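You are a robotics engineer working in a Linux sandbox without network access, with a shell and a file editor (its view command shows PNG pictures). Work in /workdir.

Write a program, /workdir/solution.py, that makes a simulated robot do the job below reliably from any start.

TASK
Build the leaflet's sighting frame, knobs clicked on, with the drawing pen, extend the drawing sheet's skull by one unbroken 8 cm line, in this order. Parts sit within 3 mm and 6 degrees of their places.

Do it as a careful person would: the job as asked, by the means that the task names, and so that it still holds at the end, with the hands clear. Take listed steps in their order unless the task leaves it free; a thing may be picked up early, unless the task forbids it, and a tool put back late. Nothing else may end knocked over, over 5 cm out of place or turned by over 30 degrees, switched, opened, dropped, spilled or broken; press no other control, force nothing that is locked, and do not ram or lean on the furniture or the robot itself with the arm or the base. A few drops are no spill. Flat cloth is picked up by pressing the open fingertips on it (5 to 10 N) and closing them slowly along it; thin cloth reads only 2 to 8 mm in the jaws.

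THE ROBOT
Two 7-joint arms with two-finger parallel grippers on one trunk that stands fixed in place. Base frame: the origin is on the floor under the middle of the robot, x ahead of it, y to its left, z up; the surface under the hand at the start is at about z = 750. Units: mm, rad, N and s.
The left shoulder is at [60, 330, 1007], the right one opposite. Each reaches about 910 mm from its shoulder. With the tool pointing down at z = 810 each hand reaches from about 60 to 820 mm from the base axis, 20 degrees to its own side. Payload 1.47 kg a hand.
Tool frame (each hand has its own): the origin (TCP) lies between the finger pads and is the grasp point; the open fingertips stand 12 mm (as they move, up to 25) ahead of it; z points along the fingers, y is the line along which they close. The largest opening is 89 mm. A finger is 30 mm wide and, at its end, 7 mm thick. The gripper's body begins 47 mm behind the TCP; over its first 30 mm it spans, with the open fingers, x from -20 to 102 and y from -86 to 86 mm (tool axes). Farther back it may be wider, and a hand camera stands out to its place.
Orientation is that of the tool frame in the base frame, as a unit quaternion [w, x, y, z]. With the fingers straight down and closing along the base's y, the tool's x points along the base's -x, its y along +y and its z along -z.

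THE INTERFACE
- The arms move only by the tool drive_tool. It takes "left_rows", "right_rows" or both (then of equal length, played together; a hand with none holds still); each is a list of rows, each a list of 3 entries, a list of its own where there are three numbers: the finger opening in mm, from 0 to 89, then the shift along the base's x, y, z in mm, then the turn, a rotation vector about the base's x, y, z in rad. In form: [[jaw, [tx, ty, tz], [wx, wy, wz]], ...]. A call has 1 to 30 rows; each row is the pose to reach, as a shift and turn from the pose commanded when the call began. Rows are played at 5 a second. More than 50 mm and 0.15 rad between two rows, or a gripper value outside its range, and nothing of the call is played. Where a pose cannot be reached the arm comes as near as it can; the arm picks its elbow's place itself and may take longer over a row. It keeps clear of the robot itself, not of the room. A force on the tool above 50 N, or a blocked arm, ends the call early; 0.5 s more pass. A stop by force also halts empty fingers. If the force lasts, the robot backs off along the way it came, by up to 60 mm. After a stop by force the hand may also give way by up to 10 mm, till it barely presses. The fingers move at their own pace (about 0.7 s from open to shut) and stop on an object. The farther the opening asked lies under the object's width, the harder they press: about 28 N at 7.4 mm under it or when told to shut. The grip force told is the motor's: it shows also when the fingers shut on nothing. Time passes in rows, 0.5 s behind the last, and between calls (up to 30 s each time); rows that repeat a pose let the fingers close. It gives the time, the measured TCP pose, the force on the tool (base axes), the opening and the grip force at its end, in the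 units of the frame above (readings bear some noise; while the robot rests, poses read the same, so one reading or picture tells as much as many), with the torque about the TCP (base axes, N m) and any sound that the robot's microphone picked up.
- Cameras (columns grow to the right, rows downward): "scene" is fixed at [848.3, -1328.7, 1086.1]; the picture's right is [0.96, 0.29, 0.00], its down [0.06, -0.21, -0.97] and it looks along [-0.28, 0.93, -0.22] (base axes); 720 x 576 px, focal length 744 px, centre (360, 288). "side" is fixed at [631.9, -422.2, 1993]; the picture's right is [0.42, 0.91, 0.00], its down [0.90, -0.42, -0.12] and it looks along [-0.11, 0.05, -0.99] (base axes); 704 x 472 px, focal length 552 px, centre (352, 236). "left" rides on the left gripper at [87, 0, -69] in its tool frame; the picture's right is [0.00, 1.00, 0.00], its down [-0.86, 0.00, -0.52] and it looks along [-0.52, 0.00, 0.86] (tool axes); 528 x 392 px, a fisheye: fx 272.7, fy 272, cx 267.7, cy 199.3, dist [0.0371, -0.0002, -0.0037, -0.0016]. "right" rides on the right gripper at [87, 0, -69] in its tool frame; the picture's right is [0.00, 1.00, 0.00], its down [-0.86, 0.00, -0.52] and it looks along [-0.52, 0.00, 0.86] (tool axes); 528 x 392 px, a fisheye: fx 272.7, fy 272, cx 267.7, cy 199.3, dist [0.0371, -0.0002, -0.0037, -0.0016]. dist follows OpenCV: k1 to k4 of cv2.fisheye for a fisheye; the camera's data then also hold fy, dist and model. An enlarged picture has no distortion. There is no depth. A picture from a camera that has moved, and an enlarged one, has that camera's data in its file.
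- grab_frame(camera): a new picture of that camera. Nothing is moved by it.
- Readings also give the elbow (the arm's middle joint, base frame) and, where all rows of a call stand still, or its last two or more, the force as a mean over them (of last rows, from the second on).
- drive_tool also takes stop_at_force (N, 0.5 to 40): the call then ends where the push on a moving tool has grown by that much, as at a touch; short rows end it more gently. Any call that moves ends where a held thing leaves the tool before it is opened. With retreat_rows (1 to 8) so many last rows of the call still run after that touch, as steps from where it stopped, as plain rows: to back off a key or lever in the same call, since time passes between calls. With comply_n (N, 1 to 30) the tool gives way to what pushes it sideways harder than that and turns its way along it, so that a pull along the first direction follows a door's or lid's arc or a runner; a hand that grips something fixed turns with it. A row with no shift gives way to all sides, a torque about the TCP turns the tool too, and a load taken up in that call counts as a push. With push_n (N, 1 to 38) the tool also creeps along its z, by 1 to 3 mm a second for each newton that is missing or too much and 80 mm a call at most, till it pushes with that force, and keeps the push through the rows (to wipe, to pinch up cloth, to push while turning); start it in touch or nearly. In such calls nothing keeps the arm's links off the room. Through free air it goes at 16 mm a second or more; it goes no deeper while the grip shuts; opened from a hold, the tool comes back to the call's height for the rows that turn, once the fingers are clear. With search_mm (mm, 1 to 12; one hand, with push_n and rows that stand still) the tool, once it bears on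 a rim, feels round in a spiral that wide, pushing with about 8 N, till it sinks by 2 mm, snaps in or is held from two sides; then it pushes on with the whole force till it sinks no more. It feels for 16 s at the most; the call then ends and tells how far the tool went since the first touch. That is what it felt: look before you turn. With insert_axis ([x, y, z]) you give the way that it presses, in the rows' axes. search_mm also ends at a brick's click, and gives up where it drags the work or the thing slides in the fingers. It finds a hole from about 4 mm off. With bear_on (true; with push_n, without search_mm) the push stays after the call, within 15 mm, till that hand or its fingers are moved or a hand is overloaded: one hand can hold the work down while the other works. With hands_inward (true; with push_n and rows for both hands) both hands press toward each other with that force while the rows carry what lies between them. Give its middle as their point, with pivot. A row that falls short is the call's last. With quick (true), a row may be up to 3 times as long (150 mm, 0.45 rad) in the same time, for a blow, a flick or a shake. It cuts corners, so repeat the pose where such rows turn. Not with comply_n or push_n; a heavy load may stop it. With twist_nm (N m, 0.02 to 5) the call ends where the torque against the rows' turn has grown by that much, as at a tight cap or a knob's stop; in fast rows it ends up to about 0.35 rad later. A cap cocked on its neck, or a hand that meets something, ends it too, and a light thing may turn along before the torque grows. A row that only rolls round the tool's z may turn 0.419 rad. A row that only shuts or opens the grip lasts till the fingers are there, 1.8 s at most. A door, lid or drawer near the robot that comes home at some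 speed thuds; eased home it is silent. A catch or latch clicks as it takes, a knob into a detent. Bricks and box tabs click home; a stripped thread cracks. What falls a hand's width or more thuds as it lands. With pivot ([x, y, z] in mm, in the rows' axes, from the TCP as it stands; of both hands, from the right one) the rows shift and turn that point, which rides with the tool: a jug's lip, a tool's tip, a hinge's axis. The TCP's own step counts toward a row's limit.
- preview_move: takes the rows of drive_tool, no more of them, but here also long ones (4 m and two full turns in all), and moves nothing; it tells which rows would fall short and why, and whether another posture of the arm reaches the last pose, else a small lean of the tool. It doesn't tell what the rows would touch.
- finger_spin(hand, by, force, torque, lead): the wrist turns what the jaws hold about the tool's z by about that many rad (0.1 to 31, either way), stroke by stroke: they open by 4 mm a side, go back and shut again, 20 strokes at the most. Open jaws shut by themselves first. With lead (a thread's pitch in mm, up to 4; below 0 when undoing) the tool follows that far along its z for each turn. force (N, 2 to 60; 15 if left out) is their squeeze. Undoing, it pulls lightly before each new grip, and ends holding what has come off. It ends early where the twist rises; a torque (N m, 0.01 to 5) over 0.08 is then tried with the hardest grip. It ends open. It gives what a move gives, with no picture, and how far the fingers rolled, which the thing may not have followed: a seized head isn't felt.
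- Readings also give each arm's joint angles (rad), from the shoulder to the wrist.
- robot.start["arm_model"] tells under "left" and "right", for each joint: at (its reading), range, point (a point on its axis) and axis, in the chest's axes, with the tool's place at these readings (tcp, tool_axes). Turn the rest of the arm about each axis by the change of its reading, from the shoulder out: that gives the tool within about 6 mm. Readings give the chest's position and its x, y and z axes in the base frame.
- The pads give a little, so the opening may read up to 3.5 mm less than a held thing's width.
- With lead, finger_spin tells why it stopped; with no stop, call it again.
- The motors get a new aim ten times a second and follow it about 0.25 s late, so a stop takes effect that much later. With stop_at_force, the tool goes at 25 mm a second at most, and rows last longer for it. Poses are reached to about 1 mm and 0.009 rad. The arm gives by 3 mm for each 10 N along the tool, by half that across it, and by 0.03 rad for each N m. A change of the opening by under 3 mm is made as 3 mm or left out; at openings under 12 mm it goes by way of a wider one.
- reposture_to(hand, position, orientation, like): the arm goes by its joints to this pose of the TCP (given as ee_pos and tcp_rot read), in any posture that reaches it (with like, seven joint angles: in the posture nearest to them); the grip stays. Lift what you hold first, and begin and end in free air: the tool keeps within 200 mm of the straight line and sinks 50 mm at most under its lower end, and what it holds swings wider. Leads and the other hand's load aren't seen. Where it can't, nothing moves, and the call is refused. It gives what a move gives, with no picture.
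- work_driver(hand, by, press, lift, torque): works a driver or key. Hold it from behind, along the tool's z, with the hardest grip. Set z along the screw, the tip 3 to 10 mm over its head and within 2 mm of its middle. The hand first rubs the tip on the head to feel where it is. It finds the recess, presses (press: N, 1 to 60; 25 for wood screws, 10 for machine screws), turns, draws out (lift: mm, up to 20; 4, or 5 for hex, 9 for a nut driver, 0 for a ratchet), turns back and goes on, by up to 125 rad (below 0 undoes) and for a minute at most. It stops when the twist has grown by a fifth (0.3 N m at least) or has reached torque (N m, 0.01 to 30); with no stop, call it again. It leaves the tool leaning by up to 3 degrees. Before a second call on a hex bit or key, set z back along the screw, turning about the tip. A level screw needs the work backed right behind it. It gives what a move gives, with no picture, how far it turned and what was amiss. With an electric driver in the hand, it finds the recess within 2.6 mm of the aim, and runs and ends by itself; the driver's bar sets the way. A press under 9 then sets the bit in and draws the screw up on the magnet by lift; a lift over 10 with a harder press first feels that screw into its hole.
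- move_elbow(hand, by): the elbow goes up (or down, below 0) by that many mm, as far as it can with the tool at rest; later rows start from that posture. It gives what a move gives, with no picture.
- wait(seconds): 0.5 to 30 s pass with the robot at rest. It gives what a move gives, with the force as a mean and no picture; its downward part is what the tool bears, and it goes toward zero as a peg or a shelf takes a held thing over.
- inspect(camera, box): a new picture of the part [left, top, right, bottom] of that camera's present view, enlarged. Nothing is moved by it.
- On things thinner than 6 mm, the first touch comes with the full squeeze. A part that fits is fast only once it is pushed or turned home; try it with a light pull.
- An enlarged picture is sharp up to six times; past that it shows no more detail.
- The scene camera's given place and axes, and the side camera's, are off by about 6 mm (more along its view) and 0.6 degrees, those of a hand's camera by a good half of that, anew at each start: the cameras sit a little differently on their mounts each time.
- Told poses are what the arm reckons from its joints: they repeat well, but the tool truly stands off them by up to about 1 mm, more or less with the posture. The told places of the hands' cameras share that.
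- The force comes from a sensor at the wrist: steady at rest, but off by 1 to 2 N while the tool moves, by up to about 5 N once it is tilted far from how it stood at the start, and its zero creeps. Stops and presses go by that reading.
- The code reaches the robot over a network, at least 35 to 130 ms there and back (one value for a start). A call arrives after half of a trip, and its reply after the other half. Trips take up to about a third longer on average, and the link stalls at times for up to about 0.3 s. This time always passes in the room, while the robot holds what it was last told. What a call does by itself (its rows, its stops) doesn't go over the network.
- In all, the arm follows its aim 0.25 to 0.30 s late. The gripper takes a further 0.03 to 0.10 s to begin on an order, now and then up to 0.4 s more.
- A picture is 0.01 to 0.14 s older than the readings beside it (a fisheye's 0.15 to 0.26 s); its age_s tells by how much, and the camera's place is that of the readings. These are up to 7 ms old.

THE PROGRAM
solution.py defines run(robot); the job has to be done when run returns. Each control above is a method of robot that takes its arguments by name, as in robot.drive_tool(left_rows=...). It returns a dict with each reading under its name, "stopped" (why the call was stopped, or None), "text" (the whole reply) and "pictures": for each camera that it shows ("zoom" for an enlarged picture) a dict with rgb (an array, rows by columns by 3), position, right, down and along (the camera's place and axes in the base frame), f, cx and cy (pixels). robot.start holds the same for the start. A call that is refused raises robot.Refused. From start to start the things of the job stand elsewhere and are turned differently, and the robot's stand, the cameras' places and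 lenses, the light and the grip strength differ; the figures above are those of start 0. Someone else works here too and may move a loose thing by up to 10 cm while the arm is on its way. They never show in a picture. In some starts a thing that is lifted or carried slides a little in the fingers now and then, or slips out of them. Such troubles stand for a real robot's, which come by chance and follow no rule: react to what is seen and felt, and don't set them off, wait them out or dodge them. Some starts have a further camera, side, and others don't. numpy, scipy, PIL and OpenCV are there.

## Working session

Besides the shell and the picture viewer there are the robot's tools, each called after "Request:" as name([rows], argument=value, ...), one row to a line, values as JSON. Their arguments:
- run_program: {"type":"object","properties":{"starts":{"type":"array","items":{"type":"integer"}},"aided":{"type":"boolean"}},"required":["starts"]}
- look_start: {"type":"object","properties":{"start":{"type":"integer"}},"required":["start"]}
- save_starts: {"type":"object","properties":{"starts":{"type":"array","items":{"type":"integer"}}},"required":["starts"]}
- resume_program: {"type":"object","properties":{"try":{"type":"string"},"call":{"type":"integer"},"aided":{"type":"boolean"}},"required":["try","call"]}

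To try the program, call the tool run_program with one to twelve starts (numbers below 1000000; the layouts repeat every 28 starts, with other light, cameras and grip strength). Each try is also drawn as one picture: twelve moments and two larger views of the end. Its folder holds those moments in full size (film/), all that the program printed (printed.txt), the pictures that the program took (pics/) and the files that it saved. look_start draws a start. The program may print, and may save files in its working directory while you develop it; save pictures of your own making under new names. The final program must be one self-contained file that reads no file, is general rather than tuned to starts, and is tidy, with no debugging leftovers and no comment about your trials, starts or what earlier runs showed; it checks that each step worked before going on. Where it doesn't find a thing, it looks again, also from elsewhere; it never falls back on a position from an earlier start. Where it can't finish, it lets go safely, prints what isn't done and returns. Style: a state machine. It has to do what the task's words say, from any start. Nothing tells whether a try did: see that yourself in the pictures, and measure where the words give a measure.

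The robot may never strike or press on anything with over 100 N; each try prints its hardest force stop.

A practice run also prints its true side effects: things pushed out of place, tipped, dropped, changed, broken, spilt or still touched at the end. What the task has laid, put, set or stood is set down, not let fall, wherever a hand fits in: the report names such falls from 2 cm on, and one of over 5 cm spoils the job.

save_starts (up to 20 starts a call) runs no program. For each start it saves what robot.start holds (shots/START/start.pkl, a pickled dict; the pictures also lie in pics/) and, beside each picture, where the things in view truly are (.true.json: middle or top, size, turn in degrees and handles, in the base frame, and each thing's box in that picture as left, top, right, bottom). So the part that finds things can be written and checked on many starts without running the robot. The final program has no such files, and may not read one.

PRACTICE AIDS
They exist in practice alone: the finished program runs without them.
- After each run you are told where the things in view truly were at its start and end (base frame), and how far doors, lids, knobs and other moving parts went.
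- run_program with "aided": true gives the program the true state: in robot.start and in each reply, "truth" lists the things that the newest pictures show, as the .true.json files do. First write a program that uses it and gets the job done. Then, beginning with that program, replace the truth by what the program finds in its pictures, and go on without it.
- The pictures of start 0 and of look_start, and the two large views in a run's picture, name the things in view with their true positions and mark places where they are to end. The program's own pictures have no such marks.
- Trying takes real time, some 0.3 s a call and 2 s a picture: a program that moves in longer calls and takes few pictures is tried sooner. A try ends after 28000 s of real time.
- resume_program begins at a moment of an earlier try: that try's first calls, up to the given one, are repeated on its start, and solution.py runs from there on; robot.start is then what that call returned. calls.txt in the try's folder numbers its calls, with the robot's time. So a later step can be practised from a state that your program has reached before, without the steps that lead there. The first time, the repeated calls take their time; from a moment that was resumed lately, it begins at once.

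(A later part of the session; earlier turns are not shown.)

View /workdir/runs/058_start143/film.png

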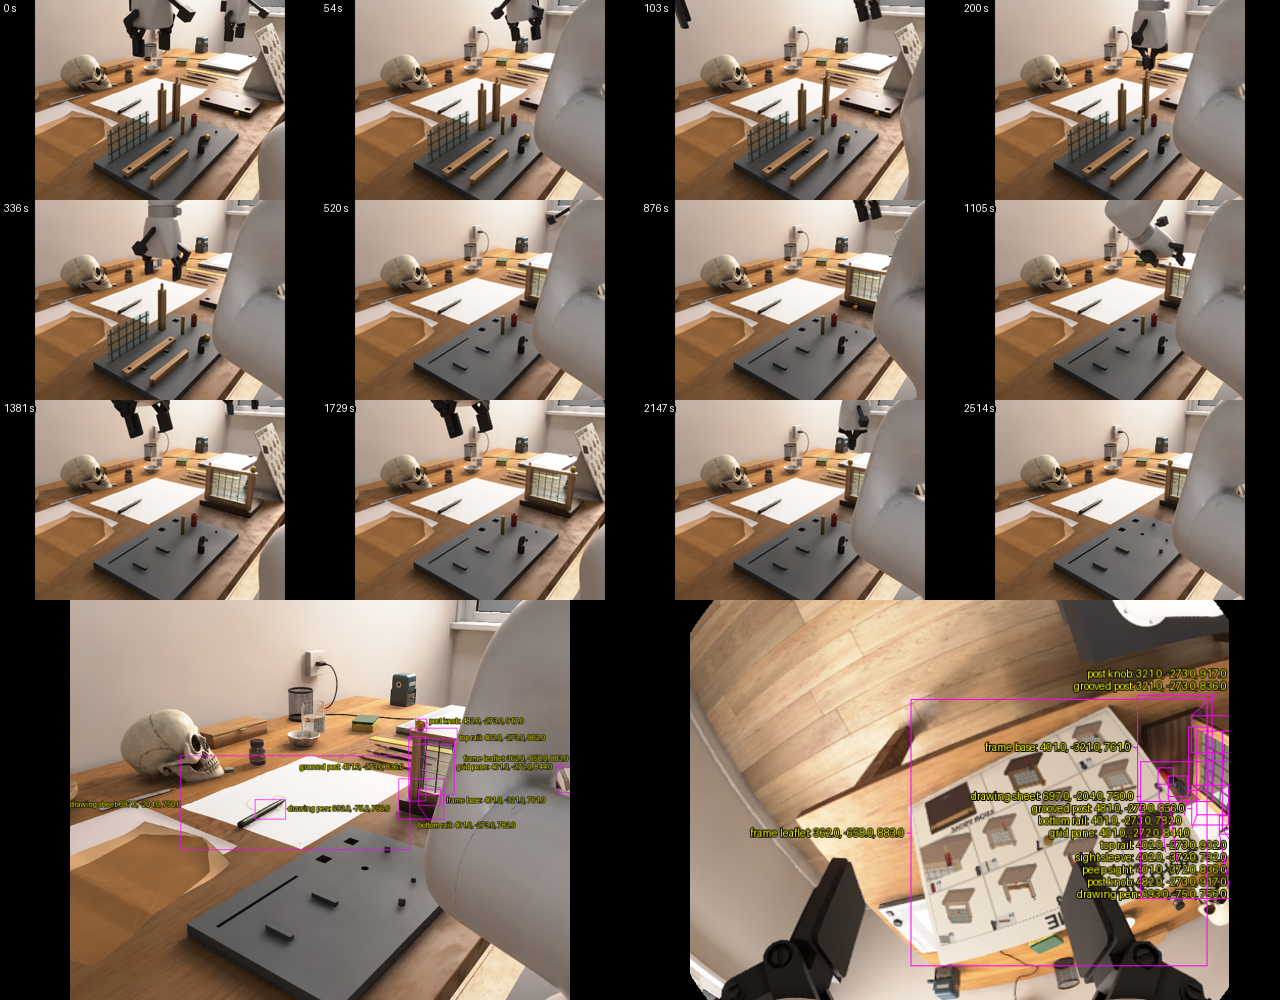

